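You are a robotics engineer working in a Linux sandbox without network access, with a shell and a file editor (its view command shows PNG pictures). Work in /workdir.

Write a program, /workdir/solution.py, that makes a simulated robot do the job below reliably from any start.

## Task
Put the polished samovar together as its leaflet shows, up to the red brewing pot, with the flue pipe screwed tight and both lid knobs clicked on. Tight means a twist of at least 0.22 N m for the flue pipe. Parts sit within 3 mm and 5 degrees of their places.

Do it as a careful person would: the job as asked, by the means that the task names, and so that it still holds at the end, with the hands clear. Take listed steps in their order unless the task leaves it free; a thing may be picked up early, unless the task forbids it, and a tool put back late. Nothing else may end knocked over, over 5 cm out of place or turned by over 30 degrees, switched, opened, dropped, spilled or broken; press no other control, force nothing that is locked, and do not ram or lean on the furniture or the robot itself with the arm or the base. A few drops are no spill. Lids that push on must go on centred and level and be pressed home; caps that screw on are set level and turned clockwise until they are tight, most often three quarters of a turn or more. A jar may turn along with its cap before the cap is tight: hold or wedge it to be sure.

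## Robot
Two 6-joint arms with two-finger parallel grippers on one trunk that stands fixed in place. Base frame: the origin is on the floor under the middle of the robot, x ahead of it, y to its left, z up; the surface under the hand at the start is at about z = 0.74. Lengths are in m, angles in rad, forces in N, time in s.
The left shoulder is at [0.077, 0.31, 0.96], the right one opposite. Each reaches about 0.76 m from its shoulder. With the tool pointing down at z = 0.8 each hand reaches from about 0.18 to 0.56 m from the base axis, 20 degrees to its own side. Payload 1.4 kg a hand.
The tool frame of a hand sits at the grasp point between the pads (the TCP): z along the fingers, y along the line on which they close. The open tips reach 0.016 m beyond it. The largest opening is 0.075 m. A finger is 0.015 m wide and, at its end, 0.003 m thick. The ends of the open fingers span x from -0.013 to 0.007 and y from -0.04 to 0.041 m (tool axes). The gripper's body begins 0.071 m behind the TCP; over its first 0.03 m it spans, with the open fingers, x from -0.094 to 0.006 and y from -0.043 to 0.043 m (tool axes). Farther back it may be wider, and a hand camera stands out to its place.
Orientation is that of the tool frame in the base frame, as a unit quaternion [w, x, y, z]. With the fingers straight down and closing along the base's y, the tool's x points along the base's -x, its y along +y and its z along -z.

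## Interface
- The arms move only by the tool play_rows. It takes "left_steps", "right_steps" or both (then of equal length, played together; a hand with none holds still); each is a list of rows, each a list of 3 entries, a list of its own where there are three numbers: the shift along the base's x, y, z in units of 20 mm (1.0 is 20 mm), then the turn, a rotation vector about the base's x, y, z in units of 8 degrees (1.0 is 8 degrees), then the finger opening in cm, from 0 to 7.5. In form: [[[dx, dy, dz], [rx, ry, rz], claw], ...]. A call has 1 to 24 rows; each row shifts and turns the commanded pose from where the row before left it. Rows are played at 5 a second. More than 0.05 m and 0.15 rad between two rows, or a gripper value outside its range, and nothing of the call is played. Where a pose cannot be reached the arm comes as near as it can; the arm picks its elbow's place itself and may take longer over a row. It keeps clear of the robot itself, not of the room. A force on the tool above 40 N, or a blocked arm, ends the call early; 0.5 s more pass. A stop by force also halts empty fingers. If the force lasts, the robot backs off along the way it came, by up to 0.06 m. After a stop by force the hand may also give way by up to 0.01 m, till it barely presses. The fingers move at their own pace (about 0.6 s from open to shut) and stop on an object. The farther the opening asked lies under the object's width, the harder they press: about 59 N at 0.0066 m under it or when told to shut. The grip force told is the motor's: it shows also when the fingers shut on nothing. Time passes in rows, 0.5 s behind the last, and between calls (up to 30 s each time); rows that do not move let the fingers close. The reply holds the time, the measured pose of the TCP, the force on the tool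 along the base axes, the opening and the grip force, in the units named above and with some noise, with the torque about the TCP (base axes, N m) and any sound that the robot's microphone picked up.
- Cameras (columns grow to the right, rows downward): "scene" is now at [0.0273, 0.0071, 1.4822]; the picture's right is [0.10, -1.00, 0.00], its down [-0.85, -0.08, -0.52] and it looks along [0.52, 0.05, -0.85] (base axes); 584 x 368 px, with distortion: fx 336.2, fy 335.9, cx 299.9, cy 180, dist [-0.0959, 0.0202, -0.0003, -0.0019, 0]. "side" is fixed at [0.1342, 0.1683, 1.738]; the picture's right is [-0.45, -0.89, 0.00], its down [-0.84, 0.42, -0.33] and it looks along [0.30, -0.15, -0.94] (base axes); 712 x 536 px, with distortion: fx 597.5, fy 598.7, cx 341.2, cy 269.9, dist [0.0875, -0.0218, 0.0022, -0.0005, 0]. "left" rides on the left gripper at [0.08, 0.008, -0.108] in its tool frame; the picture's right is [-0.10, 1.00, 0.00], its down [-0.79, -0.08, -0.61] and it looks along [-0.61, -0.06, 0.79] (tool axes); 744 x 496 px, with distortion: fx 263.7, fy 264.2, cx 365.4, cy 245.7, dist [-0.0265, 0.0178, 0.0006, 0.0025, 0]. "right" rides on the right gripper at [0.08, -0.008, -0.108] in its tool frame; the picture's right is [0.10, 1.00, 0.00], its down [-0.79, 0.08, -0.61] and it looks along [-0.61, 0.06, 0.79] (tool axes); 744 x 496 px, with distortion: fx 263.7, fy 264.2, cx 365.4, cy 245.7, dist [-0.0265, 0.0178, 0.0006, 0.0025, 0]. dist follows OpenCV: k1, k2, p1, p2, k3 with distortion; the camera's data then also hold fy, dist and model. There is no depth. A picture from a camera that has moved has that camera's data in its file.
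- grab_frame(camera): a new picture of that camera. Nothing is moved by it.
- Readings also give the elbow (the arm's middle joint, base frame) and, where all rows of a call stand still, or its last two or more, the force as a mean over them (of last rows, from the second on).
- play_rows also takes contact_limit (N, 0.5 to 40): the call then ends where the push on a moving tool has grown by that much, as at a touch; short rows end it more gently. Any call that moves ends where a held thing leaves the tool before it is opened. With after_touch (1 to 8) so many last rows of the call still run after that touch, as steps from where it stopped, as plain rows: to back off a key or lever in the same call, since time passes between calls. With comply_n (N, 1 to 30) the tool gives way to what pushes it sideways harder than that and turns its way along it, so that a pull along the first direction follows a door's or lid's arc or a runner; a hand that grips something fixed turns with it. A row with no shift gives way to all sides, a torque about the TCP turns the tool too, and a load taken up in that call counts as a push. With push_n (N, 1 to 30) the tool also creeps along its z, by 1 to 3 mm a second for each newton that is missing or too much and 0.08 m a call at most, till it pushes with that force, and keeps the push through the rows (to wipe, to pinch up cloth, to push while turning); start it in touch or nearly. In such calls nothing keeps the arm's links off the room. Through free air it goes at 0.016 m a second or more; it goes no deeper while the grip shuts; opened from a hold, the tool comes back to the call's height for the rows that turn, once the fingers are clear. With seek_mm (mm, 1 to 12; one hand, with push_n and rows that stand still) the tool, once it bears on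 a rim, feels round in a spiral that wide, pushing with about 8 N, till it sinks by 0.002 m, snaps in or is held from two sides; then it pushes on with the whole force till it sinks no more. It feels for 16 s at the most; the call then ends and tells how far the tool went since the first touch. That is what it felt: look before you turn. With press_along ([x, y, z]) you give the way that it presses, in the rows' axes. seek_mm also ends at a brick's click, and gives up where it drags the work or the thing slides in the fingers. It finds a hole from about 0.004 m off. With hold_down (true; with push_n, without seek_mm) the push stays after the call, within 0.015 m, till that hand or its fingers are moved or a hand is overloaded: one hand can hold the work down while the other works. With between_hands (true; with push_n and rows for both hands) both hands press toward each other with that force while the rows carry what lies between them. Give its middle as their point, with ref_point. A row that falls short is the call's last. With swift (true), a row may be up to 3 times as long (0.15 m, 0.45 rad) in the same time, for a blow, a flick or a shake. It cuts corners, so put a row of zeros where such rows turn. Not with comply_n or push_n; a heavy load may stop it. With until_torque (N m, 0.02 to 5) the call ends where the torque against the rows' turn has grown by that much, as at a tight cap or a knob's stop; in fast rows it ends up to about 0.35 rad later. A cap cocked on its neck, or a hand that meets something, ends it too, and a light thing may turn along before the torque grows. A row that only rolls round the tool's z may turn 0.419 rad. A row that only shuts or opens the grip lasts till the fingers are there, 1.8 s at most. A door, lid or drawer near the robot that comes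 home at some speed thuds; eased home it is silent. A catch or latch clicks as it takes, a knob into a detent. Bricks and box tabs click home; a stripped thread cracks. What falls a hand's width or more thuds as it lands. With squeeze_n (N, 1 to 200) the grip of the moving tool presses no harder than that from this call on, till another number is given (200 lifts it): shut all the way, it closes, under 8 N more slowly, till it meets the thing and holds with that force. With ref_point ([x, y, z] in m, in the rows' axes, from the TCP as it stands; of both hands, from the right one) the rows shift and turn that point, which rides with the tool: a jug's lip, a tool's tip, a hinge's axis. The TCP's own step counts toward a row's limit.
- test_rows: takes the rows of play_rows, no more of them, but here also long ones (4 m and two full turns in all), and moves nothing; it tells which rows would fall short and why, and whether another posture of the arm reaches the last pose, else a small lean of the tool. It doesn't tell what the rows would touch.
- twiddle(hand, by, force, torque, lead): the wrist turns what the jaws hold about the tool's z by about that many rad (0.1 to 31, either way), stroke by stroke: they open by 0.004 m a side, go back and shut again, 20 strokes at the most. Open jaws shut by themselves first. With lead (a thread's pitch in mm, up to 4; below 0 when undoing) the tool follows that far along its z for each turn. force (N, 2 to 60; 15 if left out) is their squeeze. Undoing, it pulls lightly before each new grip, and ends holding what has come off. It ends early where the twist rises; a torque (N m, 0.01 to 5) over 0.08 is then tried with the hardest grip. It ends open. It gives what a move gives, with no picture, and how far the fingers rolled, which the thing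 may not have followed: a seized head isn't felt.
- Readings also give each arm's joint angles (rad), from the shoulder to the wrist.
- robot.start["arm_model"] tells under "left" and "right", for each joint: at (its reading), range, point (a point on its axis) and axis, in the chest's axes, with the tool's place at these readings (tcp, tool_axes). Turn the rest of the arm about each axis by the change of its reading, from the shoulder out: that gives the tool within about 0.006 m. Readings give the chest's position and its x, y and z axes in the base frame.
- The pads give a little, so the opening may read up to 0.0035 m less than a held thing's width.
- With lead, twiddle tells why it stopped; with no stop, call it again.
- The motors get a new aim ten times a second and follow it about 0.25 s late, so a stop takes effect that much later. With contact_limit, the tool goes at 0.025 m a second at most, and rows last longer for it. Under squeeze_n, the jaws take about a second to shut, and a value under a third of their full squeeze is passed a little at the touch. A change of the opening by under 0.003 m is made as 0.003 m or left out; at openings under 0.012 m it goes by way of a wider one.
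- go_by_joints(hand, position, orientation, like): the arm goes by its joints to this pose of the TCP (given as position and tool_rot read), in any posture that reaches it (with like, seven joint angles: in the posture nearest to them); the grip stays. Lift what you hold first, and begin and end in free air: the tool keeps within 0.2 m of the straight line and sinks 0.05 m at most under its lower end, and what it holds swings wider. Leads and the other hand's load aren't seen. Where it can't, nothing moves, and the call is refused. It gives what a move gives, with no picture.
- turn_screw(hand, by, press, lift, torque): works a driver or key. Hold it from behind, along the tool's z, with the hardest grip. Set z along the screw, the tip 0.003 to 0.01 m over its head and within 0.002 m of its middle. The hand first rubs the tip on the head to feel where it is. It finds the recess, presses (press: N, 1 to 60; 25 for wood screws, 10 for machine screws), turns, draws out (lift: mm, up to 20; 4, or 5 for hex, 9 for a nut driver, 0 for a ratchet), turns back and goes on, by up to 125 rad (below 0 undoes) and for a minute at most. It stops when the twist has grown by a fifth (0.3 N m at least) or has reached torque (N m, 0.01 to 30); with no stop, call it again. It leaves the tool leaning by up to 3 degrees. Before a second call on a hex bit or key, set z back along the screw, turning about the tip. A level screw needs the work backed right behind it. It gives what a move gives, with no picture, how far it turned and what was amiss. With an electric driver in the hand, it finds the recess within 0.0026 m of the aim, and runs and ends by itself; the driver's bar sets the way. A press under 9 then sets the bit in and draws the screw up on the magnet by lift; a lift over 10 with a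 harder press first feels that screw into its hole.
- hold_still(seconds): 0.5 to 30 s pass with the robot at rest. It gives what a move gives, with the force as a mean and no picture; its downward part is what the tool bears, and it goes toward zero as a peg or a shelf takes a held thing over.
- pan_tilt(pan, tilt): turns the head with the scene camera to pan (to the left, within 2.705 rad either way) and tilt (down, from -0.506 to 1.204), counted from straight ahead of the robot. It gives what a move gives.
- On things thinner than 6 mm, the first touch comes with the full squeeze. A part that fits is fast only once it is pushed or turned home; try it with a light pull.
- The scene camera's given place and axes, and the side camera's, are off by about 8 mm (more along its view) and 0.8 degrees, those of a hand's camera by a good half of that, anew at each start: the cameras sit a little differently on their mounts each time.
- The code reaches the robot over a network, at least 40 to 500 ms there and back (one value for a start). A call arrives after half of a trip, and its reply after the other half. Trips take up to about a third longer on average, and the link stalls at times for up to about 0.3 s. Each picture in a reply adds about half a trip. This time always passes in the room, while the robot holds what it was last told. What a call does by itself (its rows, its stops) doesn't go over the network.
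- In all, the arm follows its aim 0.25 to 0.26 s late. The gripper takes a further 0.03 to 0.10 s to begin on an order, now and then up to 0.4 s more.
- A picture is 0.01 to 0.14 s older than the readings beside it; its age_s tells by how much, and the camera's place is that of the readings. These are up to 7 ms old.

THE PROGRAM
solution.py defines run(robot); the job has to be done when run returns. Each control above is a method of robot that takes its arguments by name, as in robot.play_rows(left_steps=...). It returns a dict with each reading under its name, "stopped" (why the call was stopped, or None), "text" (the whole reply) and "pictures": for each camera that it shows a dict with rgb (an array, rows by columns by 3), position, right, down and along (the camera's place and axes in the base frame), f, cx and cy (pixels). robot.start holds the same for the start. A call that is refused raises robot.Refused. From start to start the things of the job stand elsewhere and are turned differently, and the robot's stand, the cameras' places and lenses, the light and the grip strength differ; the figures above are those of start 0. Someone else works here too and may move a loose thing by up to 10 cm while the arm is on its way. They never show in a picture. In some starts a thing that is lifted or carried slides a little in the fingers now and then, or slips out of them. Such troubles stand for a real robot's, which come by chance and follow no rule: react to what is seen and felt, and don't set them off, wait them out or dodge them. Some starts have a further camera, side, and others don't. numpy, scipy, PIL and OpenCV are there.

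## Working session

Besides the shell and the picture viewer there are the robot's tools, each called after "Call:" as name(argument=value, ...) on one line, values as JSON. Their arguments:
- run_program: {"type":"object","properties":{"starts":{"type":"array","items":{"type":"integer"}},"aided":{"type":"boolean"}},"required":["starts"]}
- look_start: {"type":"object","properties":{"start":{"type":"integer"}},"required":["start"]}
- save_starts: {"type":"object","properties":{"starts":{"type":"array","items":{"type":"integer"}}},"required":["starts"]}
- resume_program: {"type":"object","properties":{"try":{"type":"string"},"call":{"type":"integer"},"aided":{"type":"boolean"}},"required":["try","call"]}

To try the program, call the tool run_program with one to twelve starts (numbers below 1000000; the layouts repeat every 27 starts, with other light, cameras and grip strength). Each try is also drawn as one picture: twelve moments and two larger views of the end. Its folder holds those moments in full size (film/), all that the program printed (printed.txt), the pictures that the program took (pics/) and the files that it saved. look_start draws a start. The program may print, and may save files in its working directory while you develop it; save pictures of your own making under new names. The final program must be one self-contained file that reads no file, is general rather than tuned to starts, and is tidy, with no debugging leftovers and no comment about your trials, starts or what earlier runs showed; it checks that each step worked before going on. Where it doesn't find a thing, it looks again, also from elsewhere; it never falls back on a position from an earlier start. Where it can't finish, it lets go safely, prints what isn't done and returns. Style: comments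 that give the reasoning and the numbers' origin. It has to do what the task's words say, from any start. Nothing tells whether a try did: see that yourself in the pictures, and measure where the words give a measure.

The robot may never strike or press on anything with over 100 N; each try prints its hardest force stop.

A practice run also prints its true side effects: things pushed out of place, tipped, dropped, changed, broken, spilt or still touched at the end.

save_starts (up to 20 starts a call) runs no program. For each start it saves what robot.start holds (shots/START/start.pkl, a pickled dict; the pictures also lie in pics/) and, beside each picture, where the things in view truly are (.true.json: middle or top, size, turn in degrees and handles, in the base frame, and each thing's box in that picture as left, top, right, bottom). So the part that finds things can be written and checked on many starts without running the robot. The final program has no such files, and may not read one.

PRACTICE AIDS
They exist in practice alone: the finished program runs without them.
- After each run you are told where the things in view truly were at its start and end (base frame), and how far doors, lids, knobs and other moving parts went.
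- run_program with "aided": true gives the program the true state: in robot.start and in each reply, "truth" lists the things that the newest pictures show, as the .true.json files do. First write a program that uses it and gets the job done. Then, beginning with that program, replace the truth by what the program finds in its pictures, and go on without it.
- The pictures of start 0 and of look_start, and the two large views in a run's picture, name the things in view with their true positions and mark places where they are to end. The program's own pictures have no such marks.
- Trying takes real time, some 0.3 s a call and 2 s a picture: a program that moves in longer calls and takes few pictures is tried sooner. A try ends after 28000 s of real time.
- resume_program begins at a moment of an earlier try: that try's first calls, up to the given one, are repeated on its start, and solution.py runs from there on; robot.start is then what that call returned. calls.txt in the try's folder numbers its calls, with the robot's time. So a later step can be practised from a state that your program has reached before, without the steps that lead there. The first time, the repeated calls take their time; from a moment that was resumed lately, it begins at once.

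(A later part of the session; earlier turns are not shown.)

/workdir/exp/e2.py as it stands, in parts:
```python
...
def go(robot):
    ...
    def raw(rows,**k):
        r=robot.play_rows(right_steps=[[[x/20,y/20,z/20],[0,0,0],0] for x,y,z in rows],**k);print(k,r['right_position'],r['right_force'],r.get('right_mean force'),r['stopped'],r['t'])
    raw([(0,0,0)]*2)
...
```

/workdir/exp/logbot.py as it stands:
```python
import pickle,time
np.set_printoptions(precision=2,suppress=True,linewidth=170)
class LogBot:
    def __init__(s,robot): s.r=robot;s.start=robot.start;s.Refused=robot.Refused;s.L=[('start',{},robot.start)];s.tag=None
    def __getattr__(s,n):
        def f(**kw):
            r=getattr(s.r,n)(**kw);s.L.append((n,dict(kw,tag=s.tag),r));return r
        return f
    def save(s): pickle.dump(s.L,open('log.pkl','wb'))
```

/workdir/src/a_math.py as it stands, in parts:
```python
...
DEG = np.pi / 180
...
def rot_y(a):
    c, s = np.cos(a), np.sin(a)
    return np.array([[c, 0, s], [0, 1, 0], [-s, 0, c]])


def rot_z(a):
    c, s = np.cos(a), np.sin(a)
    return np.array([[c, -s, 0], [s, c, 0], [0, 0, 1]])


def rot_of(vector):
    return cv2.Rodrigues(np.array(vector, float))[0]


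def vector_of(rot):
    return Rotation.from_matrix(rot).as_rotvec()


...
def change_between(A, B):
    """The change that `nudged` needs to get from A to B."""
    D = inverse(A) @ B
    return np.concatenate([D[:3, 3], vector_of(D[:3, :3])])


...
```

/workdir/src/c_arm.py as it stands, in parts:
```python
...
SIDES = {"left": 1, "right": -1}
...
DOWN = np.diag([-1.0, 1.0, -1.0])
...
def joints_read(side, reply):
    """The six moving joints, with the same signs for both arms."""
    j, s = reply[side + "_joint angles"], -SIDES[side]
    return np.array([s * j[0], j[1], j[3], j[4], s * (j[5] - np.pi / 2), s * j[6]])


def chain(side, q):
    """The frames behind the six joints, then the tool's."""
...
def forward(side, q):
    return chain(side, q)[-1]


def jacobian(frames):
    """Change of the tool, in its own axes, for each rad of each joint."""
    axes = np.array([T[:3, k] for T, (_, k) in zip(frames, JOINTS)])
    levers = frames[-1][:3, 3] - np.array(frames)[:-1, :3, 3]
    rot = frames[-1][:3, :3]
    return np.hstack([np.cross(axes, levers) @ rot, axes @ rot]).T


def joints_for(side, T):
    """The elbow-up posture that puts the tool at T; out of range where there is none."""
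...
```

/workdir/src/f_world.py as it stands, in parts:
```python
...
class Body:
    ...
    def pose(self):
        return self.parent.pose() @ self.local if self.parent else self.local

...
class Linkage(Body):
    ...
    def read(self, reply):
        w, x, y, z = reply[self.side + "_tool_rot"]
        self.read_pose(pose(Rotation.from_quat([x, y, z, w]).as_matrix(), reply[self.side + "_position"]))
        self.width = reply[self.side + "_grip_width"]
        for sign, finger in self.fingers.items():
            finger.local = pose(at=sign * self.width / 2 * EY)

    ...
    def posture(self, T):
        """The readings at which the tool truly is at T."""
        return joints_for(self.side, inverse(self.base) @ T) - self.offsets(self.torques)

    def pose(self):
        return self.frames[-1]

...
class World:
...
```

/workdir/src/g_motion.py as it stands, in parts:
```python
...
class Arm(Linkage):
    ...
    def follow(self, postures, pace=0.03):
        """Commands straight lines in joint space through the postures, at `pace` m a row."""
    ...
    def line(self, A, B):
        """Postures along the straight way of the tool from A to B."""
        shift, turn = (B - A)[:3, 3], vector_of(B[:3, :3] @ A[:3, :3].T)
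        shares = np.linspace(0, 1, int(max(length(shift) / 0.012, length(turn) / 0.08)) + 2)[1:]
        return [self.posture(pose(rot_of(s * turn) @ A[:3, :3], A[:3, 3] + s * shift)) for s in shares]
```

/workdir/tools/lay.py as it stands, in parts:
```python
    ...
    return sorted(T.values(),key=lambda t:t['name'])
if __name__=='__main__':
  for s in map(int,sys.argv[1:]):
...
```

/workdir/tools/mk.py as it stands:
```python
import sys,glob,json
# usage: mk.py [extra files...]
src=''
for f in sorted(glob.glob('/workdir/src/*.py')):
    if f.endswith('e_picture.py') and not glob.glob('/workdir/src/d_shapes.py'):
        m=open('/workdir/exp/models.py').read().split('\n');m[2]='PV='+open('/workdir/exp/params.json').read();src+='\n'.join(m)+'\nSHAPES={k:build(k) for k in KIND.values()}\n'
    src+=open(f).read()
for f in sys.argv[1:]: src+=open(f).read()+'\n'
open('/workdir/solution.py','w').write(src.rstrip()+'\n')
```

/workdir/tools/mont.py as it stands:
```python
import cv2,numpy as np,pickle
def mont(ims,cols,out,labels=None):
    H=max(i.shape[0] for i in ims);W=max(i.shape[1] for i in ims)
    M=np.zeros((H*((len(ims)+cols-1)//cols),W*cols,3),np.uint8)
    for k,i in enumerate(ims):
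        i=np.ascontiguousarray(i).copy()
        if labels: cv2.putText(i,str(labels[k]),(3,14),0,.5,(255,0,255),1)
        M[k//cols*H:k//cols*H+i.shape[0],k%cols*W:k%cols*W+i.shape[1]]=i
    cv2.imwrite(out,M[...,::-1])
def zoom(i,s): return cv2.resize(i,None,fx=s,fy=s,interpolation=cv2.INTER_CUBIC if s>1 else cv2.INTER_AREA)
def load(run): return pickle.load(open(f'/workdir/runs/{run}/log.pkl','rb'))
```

```bash
cd /workdir; export OMP_NUM_THREADS=1 OPENBLAS_NUM_THREADS=1; python -c "import matplotlib; print(matplotlib.__version__)"; cat > tmp/k2.py <<'E'
import sys;sys.path.insert(0,'tools')
from mont import *
for f in ('a_math','b_solid','c_arm'): exec(open(f'src/{f}.py').read())
np.set_printoptions(precision=1,suppress=True,linewidth=190)
L=load('008_start0');s='right'
def Tof(r):
    w,x,y,z=r[s+'_tool_rot'];return pose(Rotation.from_quat([x,y,z,w]).as_matrix(),r[s+'_position'])
def fuse(r):
    q=joints_read(s,r);fr=chain(s,q);J=jacobian(fr)/np.r_[[1e-4]*3,[1e-3]*3][:,None];e=change_between(fr[-1],Tof(r))/np.r_[[1e-4]*3,[1e-3]*3]
    return q+np.linalg.solve(J.T@J+np.eye(6)/.0004**2,J.T@e)
if __name__=='__main__':
  k=0
  for name,kw,r in L[1:]:
    if kw['tag'] in('still0','still'): print(r[s+'_position'],r[s+'_tool_rot'],r[s+'_joint angles'])
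    elif kw['tag'] in('ramp',):
        k+=1
        if k%2: print('R',(kw['cmd']-fuse(r))*1e3,end='\n' if k%6==5 else '  ')
    elif kw['tag'] in('repeat','dither'): print(kw['tag'],(kw['cmd']-fuse(r))*1e3,r[s+'_position'],(forward(s,kw['cmd'])-Tof(r))[:3,3]*1e3)
E
python tmp/k2.py
```

```text
[0.2945, -0.1594, 0.9951] [0.005, 0.0, 1.0, 0.008] [0.463, 0.138, 0.0, 1.616, 1.372, 1.562, 0.463]
[0.2945, -0.1594, 0.9951] [0.005, 0.0, 1.0, 0.008] [0.463, 0.138, 0.0, 1.616, 1.372, 1.562, 0.463]
[0.2945, -0.1594, 0.9951] [0.005, 0.0, 1.0, 0.008] [0.463, 0.138, 0.0, 1.616, 1.372, 1.562, 0.463]
[0.2945, -0.1594, 0.9951] [0.005, 0.0, 1.0, 0.008] [0.463, 0.138, 0.0, 1.616, 1.372, 1.562, 0.463]
[0.3712, -0.0021, 0.9032] [0.005, -0.338, 0.941, 0.004] [0.756, 0.857, 0.0, 0.911, 1.361, 1.567, 0.066]
[0.3711, -0.0021, 0.9032] [0.005, -0.338, 0.941, 0.004] [0.756, 0.857, 0.0, 0.911, 1.361, 1.567, 0.066]
[0.3711, -0.002, 0.9032] [0.005, -0.338, 0.941, 0.004] [0.756, 0.857, 0.0, 0.911, 1.361, 1.567, 0.066]
[0.3711, -0.0019, 0.9032] [0.006, -0.338, 0.941, 0.004] [0.756, 0.857, 0.0, 0.909, 1.361, 1.567, 0.066]
[0.3711, -0.0019, 0.9032] [0.006, -0.338, 0.941, 0.004] [0.756, 0.857, 0.0, 0.909, 1.361, 1.567, 0.066]
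[0.3711, -0.0018, 0.9032] [0.006, -0.338, 0.941, 0.004] [0.756, 0.857, 0.0, 0.909, 1.361, 1.567, 0.066]
[0.3711, -0.0017, 0.9033] [0.006, -0.338, 0.941, 0.004] [0.756, 0.857, 0.0, 0.909, 1.361, 1.567, 0.066]
[0.3711, -0.0017, 0.9033] [0.006, -0.338, 0.941, 0.004] [0.756, 0.857, 0.0, 0.909, 1.361, 1.567, 0.066]
[0.3711, -0.0016, 0.9033] [0.006, -0.338, 0.941, 0.004] [0.757, 0.857, 0.0, 0.909, 1.361, 1.567, 0.066]
R [ -6.   -6.6 -13.   -1.2  -6.9  -7.8]  R [-4.6 -4.6 -4.6  1.6 -6.  -6.7]  R [ -1.6  -3.4 -11.9   3.9  -2.8  -4.5]
R [-1.4 -1.3  6.6 -6.6 -3.8 -2.9]  R [ 1.2  0.5  0.9 -1.3 -0.1 -0.7]  R [-0.5  1.5  1.5  0.7  1.7 -0.7]
R [1.2 3.4 3.5 0.7 0.1 1.5]  R [3.2 5.1 3.5 0.  3.8 3.5]  R [3.7 6.7 4.9 1.5 5.8 5.4]
R [ 4.4  5.7  9.1 -2.3  4.8  7.4]  R [ 4.   7.7 -6.7 -1.   5.1  8.2]  R [ 5.2  8.4 -2.2  2.   6.6 10.2]
R [ 5.   3.1 11.7 -9.9  5.2 12.2]  R [ 4.6  3.1  3.4 -4.2  7.2 10.4]  R [ 5.9  5.   0.1 -0.6  9.   5.4]
R [ 2.4  4.2  7.6 -4.   4.   4.4]  R [ 2.6  2.8 11.5 -9.5  4.7  4.4]  R [ 4.5  3.8  6.4 -3.1  7.5  6.4]
R [ 3.8  5.9  1.5 -1.   9.5  6.6]  R [1.4 6.3 4.4 0.7 5.1 6.2]  R [ 1.4  4.6 10.4 -5.9  6.   7. ]
R [ 2.2  5.2 -5.2  1.2  8.8  7.1]  R [ 1.9  7.2 -3.6 -0.3  4.1  7.5]  R [ 4.1  9.1 -4.5  3.9  6.   9.5]
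R [ 2.2  6.9 -6.3  0.4  3.8  7.5]  R [-0.3  1.6  8.2 -4.   2.2  0.5]  R [-0.7 -0.8  1.2 -0.8  0.5  0. ]
R [-3.4 -2.2  6.3 -4.1 -2.1 -3.7]  R [-2.2 -3.8  6.6 -5.  -0.3 -3.8]  R [ -3.7  -5.1  13.4 -10.1  -2.5  -5.9]
R [-5.  -7.7  7.5 -3.3 -4.2 -2.4]  R [-6.1 -8.7 12.  -7.8 -4.3 -2.8]  R [ -7.  -10.6   8.5  -6.3  -5.2  -6.4]
R [ -6.1 -11.5  12.3  -8.9  -7.1  -5.8]  R [ -6.  -12.6  20.7 -11.   -8.9  -7.8]  R [ -4.1 -15.   15.6 -11.8  -3.8  -7.8]
R [ -4.6 -16.5  10.   -6.7  -2.4  -5.9]  R [ -5.9 -18.    6.  -10.   -6.3  -6.8]  R [ -6.3 -17.2   2.5  -6.9  -8.2  -8.6]
R [ -4.4 -12.4   0.3   1.1  -5.4  -8.7]  R [ -5.6 -13.2   1.7  -3.6  -8.   -8.6]  R [ -4.4 -15.2   1.3  -3.1  -5.   -3.6]
R [ -5.2 -15.3  11.8  -7.3  -5.5  -5.6]  R [ -5.8 -17.1   7.2  -8.2  -7.2  -5.6]  R [ -5.6 -12.   -6.6   3.9  -5.7  -6.9]
R [ -4.6 -13.6  -8.6  -0.3  -8.   -6.4]  repeat [ -5.5 -13.3  11.1  -6.4  -9.2  -7.7] [0.3872, 0.0047, 0.9152] [ 0.6 -1.1  3.1]
repeat [3.9 9.  2.  0.9 3.8 3.4] [0.3717, -0.0001, 0.9042] [-1.7  0.1 -4.2]
repeat [ -9.2 -14.9  11.4 -12.1  -5.3  -3.6] [0.3847, 0.0052, 0.9147] [ 3.1 -1.6  3.6]
repeat [ 4.3  5.5 16.  -2.4  7.3  5.6] [0.3728, 0.0016, 0.9054] [-3.1 -1.7 -5.7]
repeat [ -8.3 -18.   -6.3  -2.   -4.9  -3.8] [0.3835, 0.0039, 0.9092] [ 4.3 -0.3  9.1]
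repeat [ 5.9  7.6 -9.1 11.1  8.   7.4] [0.3712, -0.0005, 0.9002] [-1.8  0.4 -0.8]
repeat [-10.  -14.7 -11.4   0.9  -5.   -5.8] [0.383, 0.0045, 0.9094] [ 4.8 -0.9  8.9]
repeat [ 4.1 11.2 -9.5 11.2  3.7  4.6] [0.3707, -0.0004, 0.9012] [-1.6  0.2 -2.1]
repeat [ -6.2 -14.7  -9.2  -5.9  -4.1  -2.6] [0.3833, 0.0025, 0.9101] [4.5 1.1 8.2]
repeat [5.3 8.9 9.  5.1 5.7 5.3] [0.3726, 0.0012, 0.9043] [-3.8 -1.5 -5.5]
dither [-1.7 -4.6 -7.   6.  -1.3 -5.2] [0.3658, 0.0003, 0.8952] [ 0.8 -0.3  3.7]
dither [ 2.5  5.4  3.1 -0.9  2.5  0. ] [0.3684, 0.0115, 0.8985] [-1.1 -0.1 -2.9]
dither [-2.6 -6.6  4.  -0.2 -1.3  1.6] [0.3845, -0.0045, 0.9031] [ 0.3 -0.9  1.8]
dither [-1.1 -5.4  1.7 -3.1  0.8 -2.3] [0.3619, -0.0006, 0.8935] [1.  0.1 1.5]
dither [ 2.8 -7.6  9.6 -0.3  0.2  1.2] [0.3712, 0.0095, 0.9] [-2.1 -0.4  1.2]
dither [ -2.9 -13.6   2.3   2.    0.   -0.3] [0.3731, -0.0047, 0.897] [ 0.7 -1.1  5.1]Traceback (most recent call last):
  File "<string>", line 1, in <module>
    import matplotlib; print(matplotlib.__version__)
    ^^^^^^^^^^^^^^^^^
ModuleNotFoundError: No module named 'matplotlib'
```

```bash
cd /workdir; cat > exp/e2.py <<'E'
def run(robot):
    robot=LogBot(robot)
    try: go(robot)
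    finally: robot.save()
def go(robot):
    world=World();arms={s:Arm(robot,world,s) for s in SIDES}
    a=arms['right']
    def tool(az,tilt,roll,p): return pose(rot_z(az*DEG)@rot_y(-tilt*DEG)@DOWN@rot_z(roll*DEG),p)
    T=tool(40,0,0,[.37,0,.90]);q0=a.posture(T)
    a.follow([q0])
    def raw(rows,**k):
        robot.play_rows(right_steps=[[[x/20,y/20,z/20],[v/8 for v in (r or (0,0,0))],7.5] for x,y,z,*r in rows],**k)
    robot.tag='tiny shift'
    for k in range(12): raw([(0,0,.02*(-1)**k)])
    robot.tag='small shift'
    for k in range(12): raw([(0,0,.5*(-1)**k)])
    robot.tag='tiny turn'
    for k in range(12): raw([(0,0,0,0,0,.002*(-1)**k)])
    robot.tag='small turn'
    for k in range(12): raw([(0,0,0,0,0,.1*(-1)**k)])
    robot.tag='ramp'
    for k in range(20): raw([(0,0,-1)])
    robot.tag='repeat'
    for k in range(8): raw([(0,0,10)]*2+[(0,0,0)]+[(0,0,-5)]*4)
    robot.tag='repeat0'
    for k in range(8): raw([(0,0,10)]*2+[(0,0,0)]+[(0,0,-5)]*4+[(0,0,0)]*2)
    robot.tag='repeat slow'
    for k in range(8): raw([(0,0,10)]*2+[(0,0,0)]+[(0,0,-1)]*20)
    robot.tag='many tiny'
    for k in range(8): raw([(0,0,.5),(0,0,-.5)]*8)
    robot.tag='joints'
    x,y,z,w=Rotation.from_matrix(T[:3,:3]).as_quat().tolist()
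    for k in range(12): robot.go_by_joints(hand='right',position=[.37,0,.9+.02*(k%2)],orientation=[w,x,y,z])
E
python tools/mk.py exp/logbot.py exp/e2.py
cat > tmp/k2.py <<'E'
import sys;sys.path.insert(0,'tools')
from mont import *
for f in ('a_math','b_solid','c_arm'): exec(open(f'src/{f}.py').read())
np.set_printoptions(precision=1,suppress=True,linewidth=190)
L=load(sys.argv[1]);s='right'
def Tof(r):
    w,x,y,z=r[s+'_tool_rot'];return pose(Rotation.from_quat([x,y,z,w]).as_matrix(),r[s+'_position'])
D={}
for name,kw,r in L[1:]:
    T=Tof(r);D.setdefault(kw['tag'],[]).append(np.r_[rot_z(-40*DEG)@(T[:3,3]-[.37,0,.9]),vector_of(rot_z(-40*DEG)@T[:3,:3]@DOWN)]*1e3)
for k,v in D.items(): print(k);print(np.array(v).T)
E
```

```text
(no output)
```

Call:
run_program(starts=[0], aided=true)

```text
start 0: the program ran to its end; ended at 219 s after 113 calls; force stops 0; side effects: none; picture: runs/009_start0/film.png
truly, at the start (base frame, m): samovar foot middle [0.468, 0.079, 0.776], turned -87.0 degrees; vent ring middle [0.314, 0.321, 0.752], turned -174.0 degrees; samovar urn middle [0.468, 0.327, 0.796], turned 89.0 degrees; tap key middle [0.534, -0.236, 0.767], turned -174.0 degrees; samovar handle middle [0.614, -0.128, 0.757], turned -82.0 degrees; samovar handle middle [0.622, -0.187, 0.757], turned -82.0 degrees; samovar lid middle [0.477, -0.068, 0.753], turned -88.0 degrees; samovar crown middle [0.341, 0.108, 0.754], turned 119.0 degrees; red brewing pot middle [0.349, -0.198, 0.769], turned -78.0 degrees; brewing pot lid middle [0.443, -0.225, 0.754], turned -106.0 degrees; flue pipe middle [0.618, 0.058, 0.757], turned -62.0 degrees; lid knob middle [0.603, 0.169, 0.749], turned 15.0 degrees; lid knob middle [0.476, 0.206, 0.749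], turned -122.0 degrees; large gear middle [0.365, 0.705, 0.764], turned -90.0 degrees; gear cover middle [0.475, 0.67, 0.754], turned -90.0 degrees; paddle beater middle [0.605, 0.6, 0.809], turned -90.0 degrees
truly, at the end (base frame, m): samovar foot middle [0.468, 0.079, 0.776], turned -87.0 degrees; vent ring middle [0.314, 0.321, 0.752], turned -174.0 degrees; samovar urn middle [0.468, 0.327, 0.796], turned 89.0 degrees; tap key middle [0.534, -0.236, 0.767], turned -174.0 degrees; samovar handle middle [0.614, -0.128, 0.757], turned -82.0 degrees; samovar handle middle [0.622, -0.187, 0.757], turned -82.0 degrees; samovar lid middle [0.477, -0.068, 0.753], turned -88.0 degrees; samovar crown middle [0.341, 0.108, 0.754], turned 119.0 degrees; red brewing pot middle [0.349, -0.198, 0.769], turned -78.0 degrees; brewing pot lid middle [0.443, -0.225, 0.754], turned -106.0 degrees; flue pipe middle [0.618, 0.058, 0.757], turned -62.0 degrees; lid knob middle [0.603, 0.169, 0.749], turned 15.0 degrees; lid knob middle [0.476, 0.206, 0.749], turned -122.0 degrees; polishing holder middle [0.614, -0.127, 0.753], turned -82.0 degrees; large gear middle [0.365, 0.705, 0.764], turned -90.0 degrees; gear cover middle [0.475, 0.67, 0.754], turned -90.0 degrees
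```

```bash
cd /workdir; python tmp/k2.py 009_start0
```

```text
None
[[  0.2]
 [ -0.3]
 [  2.8]
 [  7.3]
 [ -9.1]
 [-12.9]]
tiny shift
[[  0.3   0.4   0.4   0.5   0.5   0.6   0.6   0.7   0.7   0.7   0.8   0.8]
 [ -0.1  -0.    0.    0.1   0.1   0.4   0.4   0.5   0.6   0.6   0.6   0.6]
 [  2.9   2.9   2.9   2.9   2.9   2.8   2.8   2.8   2.8   2.8   2.8   2.8]
 [  6.7   6.7   6.7   6.7   6.7   6.7   6.7   6.7   6.7   6.7   6.7   6.7]
 [-10.9 -10.9 -10.9 -10.9 -10.9 -10.9 -10.9 -10.9 -10.9 -10.9 -10.9 -10.9]
 [-12.9 -12.9 -12.9 -12.9 -12.9 -12.9 -12.9 -12.9 -12.9 -12.9 -12.9 -12.9]]
small shift
[[  0.2   0.3   0.3   0.3   0.7   0.8   1.1   1.    1.    1.2   1.6   0.9]
 [  0.4   0.5   0.5   0.5   0.2   0.1   0.    0.3   0.3   0.5   0.4   0.4]
 [  3.    3.    3.1   3.1   3.4   3.4   3.9   3.9   3.9   3.8   4.2   2.6]
 [  7.3   7.3   7.3   7.3   7.3   7.3   7.3   7.3   7.3   7.3   2.9   6.1]
 [ -9.1  -9.1  -9.1  -9.1  -9.1  -9.1  -9.1  -9.1  -9.1  -9.1  -9.6  -6.5]
 [-10.3 -10.3 -10.3 -10.3 -10.3 -10.3  -8.5  -8.5  -8.5  -8.5  -6.6  -6.6]]
tiny turn
[[ 0.6  0.5  0.5  0.5  0.5  0.5  0.3  0.3  0.3  0.3  0.2  0.1]
 [ 0.3  0.3  0.3  0.4  0.4  0.4  0.2  0.2  0.3  0.3  0.2  0.3]
 [ 2.6  2.6  2.5  2.5  2.4  2.4  2.4  2.4  2.3  2.3  2.1  2.1]
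 [ 4.3  4.3  4.3  4.3  4.3  4.3  5.   3.1  3.1  3.1  3.1  3.1]
 [-5.8 -5.8 -5.8 -5.8 -5.8 -5.8 -3.9 -3.2 -3.2 -3.2 -3.2 -3.2]
 [-6.6 -6.6 -6.6 -6.6 -6.6 -6.6 -6.6 -6.6 -6.6 -6.6 -6.6 -6.6]]
small turn
[[ 0.1  0.1  0.1  0.  -0.   0.   0.   0.  -0.1 -0.1 -0.1 -0.1]
 [ 0.3  0.3  0.3  0.4  0.3  0.6  0.6  0.6  0.7  0.7  0.7  0.7]
 [ 2.1  2.   2.   2.   1.9  1.9  1.9  1.8  1.8  1.8  1.7  1.7]
 [ 3.1  3.1  3.1  3.1  3.1  3.1  3.1  3.8  3.8  3.8  3.8  3.8]
 [-3.2 -3.2 -3.2 -3.2 -3.2 -3.2 -3.2 -1.4 -1.4 -1.4 -1.4 -1.4]
 [-6.6 -6.6 -6.6 -6.6 -6.6 -4.7 -4.7 -4.7 -4.7 -4.7 -4.7 -4.7]]
ramp
[[  0.    0.2  -2.   -0.7  -1.7  -1.4  -0.7   0.1  -1.6  -0.7  -0.3   0.2  -0.2   0.2  -0.3  -0.3  -0.7   0.   -0.8  -0.4]
 [  0.5   0.5   0.3   1.    1.1   1.1   1.    0.9  -0.1   1.    0.6   0.9   0.4   0.7   0.4   1.    1.1   0.8   1.3   1.2]
 [  1.8  -0.2  -3.6  -3.5  -5.9  -6.   -6.2  -6.5  -9.2  -9.5 -10.1 -10.5 -12.1 -12.3 -14.5 -16.4 -16.9 -17.5 -19.  -19.2]
 [  3.8   3.8   2.7   3.2   3.9   3.9   3.2   4.4   2.7   3.2   2.6   4.4   2.6   4.4   2.6   2.6   3.2   3.2   3.9   3.2]
 [ -1.4  -1.4   7.5   3.1   5.    5.    3.1   0.5   7.5   3.1   1.2   0.5   1.2   0.5   1.2   1.2   3.1   3.1   5.    3.1]
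 [ -4.7  -4.7  -4.7  -4.7  -4.7  -4.7  -4.7  -4.7  -6.6  -4.7  -4.7  -4.7  -4.7  -4.7  -4.7  -4.7  -4.   -4.   -4.   -4. ]]
repeat
[[ -0.1  -1.   -0.4  -0.7  -0.6  -0.4  -1.3  -0.2]
 [  1.4   1.3   0.2   0.4   0.7   0.6   0.7   0.2]
 [-19.1 -18.7 -18.7 -20.5 -19.8 -18.9 -21.2 -19.1]
 [  3.2   3.9   3.2   3.9   3.2   3.2   2.7   2.6]
 [  3.1   5.    3.1   5.    3.1   3.1   7.5   1.2]
 [ -4.   -4.   -4.7  -4.7  -4.   -4.   -4.   -4. ]]
repeat0
[[ -1.9   0.8  -0.5  -0.8  -0.4   0.2   0.4  -0.4]
 [  0.5   0.4   0.4   0.8   0.3   0.7   1.1   0.7]
 [-21.6 -17.6 -19.7 -20.  -18.8 -18.1 -17.4 -18.7]
 [  0.9   3.8   3.2   3.2   2.6   4.4   3.8   1.4]
 [  8.2  -1.4   3.1   3.1   1.2   0.5  -1.4   3.8]
 [ -2.1  -4.   -4.   -4.   -4.   -4.   -2.1  -2.1]]
repeat slow
[[ -0.1  -0.8   0.9  -1.3  -0.9  -0.6  -0.7  -0.4]
 [  0.8   1.1   1.2   0.6   0.6   1.    1.4   0.9]
 [-19.2 -19.8 -17.8 -19.5 -19.2 -19.2 -19.  -18.6]
 [  2.6   1.4   3.1   2.7   2.1   0.7   1.4   0.7]
 [  1.2   3.8  -3.2   7.5   5.6   1.9   3.8   1.9]
 [ -2.1  -2.1  -2.1  -2.1  -2.1  -2.1  -2.1  -2.1]]
many tiny
[[ -1.5  -1.3  -1.2  -0.8  -1.   -0.7  -0.7  -0.8]
 [  0.7   0.5   0.9   0.7   0.3   0.9   0.9   0.5]
 [-20.5 -20.2 -20.3 -20.3 -20.3 -20.  -20.1 -20.1]
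 [  2.7   2.1   2.1   1.4   1.4   2.6   2.6   2.6]
 [  7.5   5.6   5.6   3.8   3.8   1.2   1.2   1.2]
 [ -2.1  -2.1  -2.1  -2.1  -2.1  -2.1  -2.1  -2.1]]
joints
[[  0.2   3.3   0.5   3.9  -0.4   3.4  -1.5   3.1  -0.8   3.   -1.4   3.2]
 [  1.    0.8   0.3   0.1   0.5   1.2   0.4   0.4   1.1   1.5   1.3   0.2]
 [ -0.8  24.8   4.8  21.2  -0.4  20.6  -3.   20.3  -2.1  20.2  -2.5  20.5]
 [  2.4   4.3   1.7   3.8   2.1   3.2   1.5   3.2   0.9   3.2   1.5   3.2]
 [ -5.1 -29.2  -7.  -24.8   5.6 -20.3  10.1 -20.3   8.2 -20.3  10.1 -20.3]
 [ -2.1  -2.1  -2.1  -2.1  -2.1  -2.1  -2.1  -2.1  -0.2  -0.2  -0.2  -2.1]]
```

```bash
cd /workdir; cat > exp/e2.py <<'E'
def run(robot):
    robot=LogBot(robot);t0=time.time()
    try: go(robot)
    finally: robot.save();print(t0%10000,time.time()-t0)
def go(robot):
    world=World();arms={s:Arm(robot,world,s) for s in SIDES}
    a=arms['right']
    def tool(az,tilt,roll,p): return pose(rot_z(az*DEG)@rot_y(-tilt*DEG)@DOWN@rot_z(roll*DEG),p)
    T=tool(0,0,0,[.49,-.3,.90]);q0=a.posture(T)
    a.follow([q0])
    def raw(rows,**k):
        robot.play_rows(right_steps=[[[x/20,y/20,z/20],[v/8 for v in (r or (0,0,0))],7.5] for x,y,z,*r in rows],**k)
    for d in (.045,.095,.19,.29,.45):
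        robot.tag=None;raw([(0,0,10),(0,0,0),(0,0,-5),(0,0,-5)])
        robot.tag=f'ramp {d}';n=round(.9/d)
        for k in range(10): raw([(0,0,-d)]*n)
        robot.tag=None;raw([(0,0,10*n*d)])
E
python tools/mk.py exp/logbot.py exp/e2.py; sed -i 's/rot_z(-40\*DEG)@//g; s/\[.37,0,.9\]/[.49,-.3,.9]/; s/np.array(v).T)/np.array(v).T[:3])/' tmp/k2.py
```

```text
(no output)
```

Call:
run_program(starts=[0,1,2], aided=true)

```text
start 0: the program ran to its end; ended at 147 s after 61 calls; force stops 0; side effects: none; picture: runs/010_start0/film.png
truly, at the start (base frame, m): samovar foot middle [0.468, 0.079, 0.776], turned -87.0 degrees; vent ring middle [0.314, 0.321, 0.752], turned -174.0 degrees; samovar urn middle [0.468, 0.327, 0.796], turned 89.0 degrees; tap key middle [0.534, -0.236, 0.767], turned -174.0 degrees; samovar handle middle [0.614, -0.128, 0.757], turned -82.0 degrees; samovar handle middle [0.622, -0.187, 0.757], turned -82.0 degrees; samovar lid middle [0.477, -0.068, 0.753], turned -88.0 degrees; samovar crown middle [0.341, 0.108, 0.754], turned 119.0 degrees; red brewing pot middle [0.349, -0.198, 0.769], turned -78.0 degrees; brewing pot lid middle [0.443, -0.225, 0.754], turned -106.0 degrees; flue pipe middle [0.618, 0.058, 0.757], turned -62.0 degrees; lid knob middle [0.603, 0.169, 0.749], turned 15.0 degrees; lid knob middle [0.476, 0.206, 0.749], turned -122.0 degrees; large gear middle [0.365, 0.705, 0.764], turned -90.0 degrees; gear cover middle [0.475, 0.67, 0.754], turned -90.0 degrees; paddle beater middle [0.605, 0.6, 0.809], turned -90.0 degrees
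truly, at the end (base frame, m): samovar foot middle [0.468, 0.079, 0.776], turned -87.0 degrees; vent ring middle [0.314, 0.321, 0.752], turned -174.0 degrees; samovar urn middle [0.468, 0.327, 0.796], turned 89.0 degrees; tap key middle [0.534, -0.236, 0.767], turned -174.0 degrees; samovar handle middle [0.614, -0.128, 0.757], turned -82.0 degrees; samovar handle middle [0.622, -0.187, 0.757], turned -82.0 degrees; samovar lid middle [0.477, -0.068, 0.753], turned -88.0 degrees; samovar crown middle [0.341, 0.108, 0.754], turned 119.0 degrees; red brewing pot middle [0.349, -0.198, 0.769], turned -78.0 degrees; brewing pot lid middle [0.443, -0.225, 0.754], turned -106.0 degrees; flue pipe middle [0.618, 0.058, 0.757], turned -62.0 degrees; lid knob middle [0.603, 0.169, 0.749], turned 15.0 degrees; lid knob middle [0.476, 0.206, 0.749], turned -122.0 degrees; polishing holder middle [0.614, -0.127, 0.753], turned -82.0 degrees; large gear middle [0.365, 0.705, 0.764], turned -90.0 degrees; gear cover middle [0.475, 0.67, 0.754], turned -90.0 degrees
8766.74216413498 81.39377236366272

start 1: the program ran to its end; ended at 124 s after 61 calls; force stops 0; side effects: none; picture: runs/010_start1/film.png
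truly, at the start (base frame, m): samovar foot middle [0.461, 0.005, 0.776], turned -21.0 degrees; vent ring middle [0.341, 0.15, 0.752], turned 63.0 degrees; samovar urn middle [0.334, 0.301, 0.796], turned -93.0 degrees; tap key middle [0.357, -0.394, 0.767], turned 20.0 degrees; samovar handle middle [0.533, -0.199, 0.757], turned -92.0 degrees; samovar handle middle [0.531, -0.259, 0.757], turned -92.0 degrees; samovar lid middle [0.365, -0.159, 0.753], turned -92.0 degrees; samovar crown middle [0.231, -0.134, 0.754], turned -60.0 degrees; red brewing pot middle [0.285, -0.331, 0.769], turned -87.0 degrees; brewing pot lid middle [0.446, -0.343, 0.754], turned 114.0 degrees; flue pipe middle [0.283, 0.024, 0.757], turned -166.0 degrees; lid knob middle [0.464, 0.161, 0.749], turned 129.0 degrees; lid knob middle [0.444, -0.285, 0.749], turned -92.0 degrees; polishing holder middle [0.533, -0.199, 0.753], turned -92.0 degrees
truly, at the end (base frame, m): samovar foot middle [0.461, 0.005, 0.776], turned -21.0 degrees; vent ring middle [0.341, 0.15, 0.752], turned 63.0 degrees; samovar urn middle [0.334, 0.301, 0.796], turned -93.0 degrees; tap key middle [0.357, -0.394, 0.767], turned 20.0 degrees; samovar handle middle [0.533, -0.199, 0.757], turned -92.0 degrees; samovar handle middle [0.531, -0.259, 0.757], turned -92.0 degrees; samovar lid middle [0.365, -0.159, 0.753], turned -92.0 degrees; samovar crown middle [0.231, -0.134, 0.754], turned -60.0 degrees; red brewing pot middle [0.285, -0.331, 0.769], turned -87.0 degrees; brewing pot lid middle [0.446, -0.343, 0.754], turned 114.0 degrees; flue pipe middle [0.283, 0.024, 0.757], turned -166.0 degrees; lid knob middle [0.464, 0.161, 0.749], turned 129.0 degrees; lid knob middle [0.444, -0.285, 0.749],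 turned -92.0 degrees; polishing holder middle [0.533, -0.199, 0.753], turned -92.0 degrees; samovar leaflet middle [0.716, 0.058, 0.873], turned -85.0 degrees
8766.547250509262 72.54554486274719

start 2: the program ran to its end; ended at 131 s after 61 calls; force stops 0; side effects: none; picture: runs/010_start2/film.png
truly, at the start (base frame, m): samovar foot middle [0.458, 0.075, 0.776], turned -159.0 degrees; vent ring middle [0.616, 0.136, 0.752], turned 127.0 degrees; samovar urn middle [0.415, 0.338, 0.796], turned -75.0 degrees; tap key middle [0.666, 0.05, 0.767], turned 163.0 degrees; samovar handle middle [0.628, -0.144, 0.757], turned -97.0 degrees; samovar handle middle [0.62, -0.203, 0.757], turned -97.0 degrees; samovar lid middle [0.494, -0.148, 0.753], turned -92.0 degrees; samovar crown middle [0.311, -0.011, 0.754], turned -118.0 degrees; red brewing pot middle [0.344, -0.146, 0.769], turned -59.0 degrees; brewing pot lid middle [0.41, -0.255, 0.754], turned 90.0 degrees; flue pipe middle [0.626, 0.308, 0.757], turned -10.0 degrees; lid knob middle [0.606, 0.035, 0.749], turned -149.0 degrees; lid knob middle [0.336, 0.179, 0.749], turned -113.0 degrees; polishing holder middle [0.628, -0.143, 0.753], turned -97.0 degrees
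truly, at the end (base frame, m): samovar foot middle [0.458, 0.075, 0.776], turned -159.0 degrees; vent ring middle [0.616, 0.136, 0.752], turned 127.0 degrees; samovar urn middle [0.415, 0.338, 0.796], turned -75.0 degrees; tap key middle [0.666, 0.05, 0.767], turned 163.0 degrees; samovar handle middle [0.628, -0.144, 0.757], turned -97.0 degrees; samovar handle middle [0.62, -0.203, 0.757], turned -97.0 degrees; samovar lid middle [0.494, -0.148, 0.753], turned -92.0 degrees; samovar crown middle [0.311, -0.011, 0.754], turned -118.0 degrees; red brewing pot middle [0.344, -0.146, 0.769], turned -59.0 degrees; brewing pot lid middle [0.41, -0.255, 0.754], turned 90.0 degrees; flue pipe middle [0.626, 0.308, 0.757], turned -10.0 degrees; lid knob middle [0.606, 0.035, 0.749], turned -149.0 degrees; lid knob middle [0.336, 0.179, 0.749], turned -113.0 degrees; polishing holder middle [0.628, -0.143, 0.753], turned -97.0 degrees
8766.352895259857 76.28353381156921
```

```bash
cd /workdir; ls runs; for r in $(ls runs | tail -3); do python tmp/k2.py $r | tail -n +5; done
```

```text
002_start1
004_start0
005_start0
006_start0
007_start0
008_start0
009_start0
010_start0
010_start1
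010_start2
ramp 0.045
[[-0.5 -0.5 -0.6 -0.6 -0.6 -0.6 -0.6 -0.6 -0.5 -0.6]
 [ 2.1  2.   1.9  1.8  1.7  1.6  1.5  1.5  1.1  1.1]
 [ 4.7  4.5  4.4  4.1  4.   3.9  3.8  3.6  3.5  3.4]]
ramp 0.095
[[ 0.4 -0.8 -0.9 -1.3 -1.1 -0.5 -0.1 -1.2 -0.8 -0.1]
 [ 1.   1.   1.2  0.7  0.7  0.7  0.7  0.7  0.6  0.5]
 [10.7  8.9  7.7  6.   5.7  4.9  4.2  1.4  1.5  1.4]]
ramp 0.19
[[ 0.4  0.4  0.9 -0.4 -0.5 -0.7 -1.2 -1.2 -0.9 -0.6]
 [ 0.6  0.5  0.7  0.7  0.7  0.7  0.4  0.3  0.7  0.6]
 [11.4 11.2 10.5  6.8  6.8  4.1  1.1 -0.3 -1.  -1.9]]
ramp 0.29
[[-0.2 -0.3 -0.6 -0.2  0.2  0.5  0.2 -0.5 -0.7 -0.8]
 [ 0.3  0.3  0.3  0.7  0.4  0.3  0.5  0.5  0.8  0.1]
 [10.   8.1  7.8  7.8  7.6  6.2  4.9  1.8  1.6 -0.5]]
ramp 0.45
[[-0.9 -0.9 -0.6 -1.8 -1.4 -1.5 -1.3 -1.3 -0.8 -0.7]
 [ 0.3  0.3  0.3  0.7  0.9  0.5  0.2  1.1  0.4  0.1]
 [ 7.1  7.1  7.   3.9  3.7  3.5  3.5  1.   1.1 -0.2]]
ramp 0.045
[[ 1.1  0.9  0.8  0.8  0.7  0.6  0.6  0.6  0.5  0.4]
 [ 0.5  0.4  0.3  0.4  0.3  0.2 -0.1 -0.1 -0.2 -0.2]
 [ 5.2  4.9  4.7  4.3  4.1  3.9  3.7  3.6  3.4  3.3]]
ramp 0.095
[[-0.3 -0.6  0.8  0.8 -0.4 -0.3 -0.5 -0.6 -0.8 -0.2]
 [ 0.4  0.4  0.3  0.4  0.7  0.7  0.6  0.5  0.5  0.3]
 [11.7 10.1  9.9  9.1  6.8  5.1  4.2  1.8  1.6  1.4]]
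ramp 0.19
[[ 0.2 -1.5 -0.2 -0.2 -0.4 -0.5 -0.8 -0.1  0.3 -0.1]
 [ 0.2  0.7  0.6  0.4  0.5  0.2  0.2  0.6 -0.5  0.4]
 [11.7  7.7  7.6  7.3  6.   4.3  3.   3.   1.6  0.7]]
ramp 0.29
[[-0.3 -0.5  0.   0.  -0.2 -0.2 -0.6 -0.4 -0.3 -0.1]
 [ 0.7  0.9  0.5  0.8  0.3  0.3 -0.5  0.3  0.8  0.7]
 [10.   8.6  8.4  6.3  5.2  5.1  2.9  2.5  2.4  1.2]]
ramp 0.45
[[ 0.  -0.2  0.1  0.5  0.6 -0.8 -0.4 -0.4 -0.7 -0.7]
 [ 0.4  0.6  0.5  0.   0.1 -0.5  0.9  0.8  0.3  0.3]
 [ 9.4  8.7  8.2  7.2  6.6  3.3  3.2  3.3  1.1  1. ]]
ramp 0.045
[[ 0.9  0.7  0.6  0.4  0.3  0.2  0.1  0.1  0.  -0.1]
 [-0.3 -0.3 -0.4 -0.7 -0.8 -0.5 -0.6 -0.7 -0.7 -0.8]
 [ 7.   6.6  6.3  6.   5.7  5.3  5.   4.8  4.6  4.4]]
ramp 0.095
[[ 0.2  1.1 -0.3 -0.3  0.   0.5  0.1  0.6  0.5 -0.2]
 [-0.6 -0.6 -0.1 -0.2 -0.1 -0.7 -0.5 -0.3 -0.3  0.7]
 [13.2 13.   9.3  9.2  9.1  7.5  5.5  5.   4.9  2.2]]
ramp 0.19
[[ 0.1 -0.1  0.   0.  -0.2 -0.1  0.5  0.4  0.8  0.7]
 [-0.2 -0.6 -0.7 -0.2 -1.1 -0.7 -0.6 -0.6 -0.8 -0.1]
 [10.7  8.9  8.7  7.5  6.9  5.8  3.7  3.7  2.7  2.2]]
ramp 0.29
[[-0.1 -0.1  0.1  0.4  0.5  0.4  0.4  0.4  0.9 -0.3]
 [-0.4 -0.4 -0.5  0.4 -1.1 -0.1 -0.7 -0.3 -0.6 -1.7]
 [ 9.4  9.4  8.4  8.2  7.4  5.5  3.9  3.8  3.4  1.2]]
ramp 0.45
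[[-1.1 -0.7 -0.7 -0.4  0.   0.1  0.4  0.3 -0.2 -0.1]
 [-0.7 -0.6 -0.6 -0.6 -0.8 -0.8 -0.8 -0.3 -0.4 -0.3]
 [ 8.5  8.3  8.3  7.9  6.2  5.8  5.7  5.6  2.4  1.7]]
```

```bash
cd /workdir; export OMP_NUM_THREADS=1 OPENBLAS_NUM_THREADS=1
ls runs/007_start0/pics | head -4; ls runs/007_start0/pics | wc -l; cat runs/007_start0/pics/*.json | head -c 700; echo; df -h /workdir | tail -1
cat > tmp/k3.py <<'E'
import sys;sys.path.insert(0,'tools')
from mont import *
for f in ('a_math','b_solid','c_arm'): exec(open(f'src/{f}.py').read())
np.set_printoptions(precision=2,suppress=True,linewidth=190)
L=load('008_start0');s='right'
def Tof(r):
    w,x,y,z=r[s+'_tool_rot'];return pose(Rotation.from_quat([x,y,z,w]).as_matrix(),r[s+'_position'])
X=[];Y=[];tags=[]
C=Tof(L[0][2])
for name,kw,r in L[1:]:
    for sh,ro,_ in kw['right_steps']: C=pose(rot_of(np.array(ro)*8*DEG)@C[:3,:3],C[:3,3]+np.array(sh)*.02)
    if 'push_n' in kw: break
    q=joints_for(s,Tof(r));fr=chain(s,q);R=fr[-1][:3,:3];w=np.r_[np.array(r.get(s+'_mean force',r[s+'_force']))@R,np.array(r[s+'_moment'])@R]
    X.append(joints_for(s,C)-q);Y.append(-jacobian(fr).T@w);tags.append(kw['tag'])
    if kw['tag']=='touch' and len(X)%2: print(X[-1]*1e3,Y[-1])
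X=np.array(X);Y=np.array(Y);tags=np.array(tags)
for m in (tags!='touch',np.arange(len(X))>len(X)-19):
  print([ (np.polyfit(X[m,j],Y[m,j],1).round(2).tolist(),np.corrcoef(X[m,j],Y[m,j])[0,1].round(2).item()) for j in range(6)])
E
python tmp/k3.py
```

```text
000_left.json
000_left.png
000_right.json
000_right.png
30
{"position": [0.1909, 0.456, 1.0745], "right": [0.0926, 0.9957, 0.0077], "down": [0.788, -0.0781, 0.6107], "along": [0.6086, -0.0504, -0.7919], "f": 263.7, "cx": 365.4, "cy": 245.7, "fy": 264.2, "dist": [-0.0265, 0.0178, 0.0006, 0.0025, 0], "model": "radial", "age_s": 0.044}{"position": [0.2129, -0.1691, 1.1012], "right": [-0.0987, 0.995, 0.0137], "down": [0.7812, 0.0689, 0.6205], "along": [0.6165, 0.072, -0.7841], "f": 263.7, "cx": 365.4, "cy": 245.7, "fy": 264.2, "dist": [-0.0265, 0.0178, 0.0006, 0.0025, 0], "model": "radial", "age_s": 0.042}{"position": [0.0273, 0.0071, 1.4822], "right": [0.0971, -0.9953, 0.0], "down": [-0.8505, -0.083, -0.5194], "along": [0.517, 0.0504, -0.8545], "f": 33
/dev/vda        252G  2.0G   80G   3% /
[ -8.51 -23.84  20.16 -14.97  -2.92 -12.55] [-0.11  0.51  1.86  1.43  0.08 -0.04]
[ -8.21   6.38  21.73 -18.13  -2.08 -12.21] [-0.03  0.22  0.13 -0.04  0.04 -0.02]
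[ -8.72  41.97  18.65 -53.25  -3.13 -10.84] [0.01 0.19 0.11 0.   0.   0.02]
[ -7.35  49.67  21.69 -63.21  -1.28  -9.47] [-0.03  0.52 -0.49 -0.7  -0.02  0.  ]
[ -8.02  59.78  20.35 -70.14  -2.07 -10.13] [-0.13  1.4   0.09 -0.63 -0.    0.01]
[ -8.53  68.67  20.95 -79.63  -2.07 -10.65] [ 0.06  1.94  0.48 -0.59 -0.   -0.01]
[ -8.02  59.55  20.3  -69.86  -2.07 -10.13] [-0.27  1.43  0.57 -0.25  0.08 -0.01]
[ -6.45  50.09  21.02 -62.18   0.57  -8.58] [-0.12  0.68  0.19 -0.18  0.03  0.01]
[ -6.33  40.11  21.97 -55.78  -0.49  -8.46] [ 0.02 -0.01 -0.1  -0.09 -0.03  0.  ]
[ -6.64  32.07  19.24 -45.    -0.5   -8.77] [-0.01  0.05  0.5   0.43  0.02 -0.07]
[ -8.07  23.49  17.91 -40.34  -2.62 -10.19] [-0.01 -0.27  0.16  0.32 -0.   -0.01]
[ -8.03  20.36  16.09 -37.23  -1.84 -10.16] [-0.05 -0.32  0.35  0.51  0.07 -0.04]
[([28.07, 0.02], 0.51), ([-4.84, -0.12], -0.09), ([31.83, -0.15], 0.3), ([-17.78, -0.1], -0.13), ([-6.72, -0.0], -0.41), ([5.91, -0.0], 0.71)]
[([-2.13, -0.07], -0.02), ([44.38, -1.39], 0.94), ([-91.32, 2.08], -0.43), ([29.51, 1.64], 0.89), ([0.01, 0.01], 0.0), ([-0.96, -0.02], -0.03)]
```

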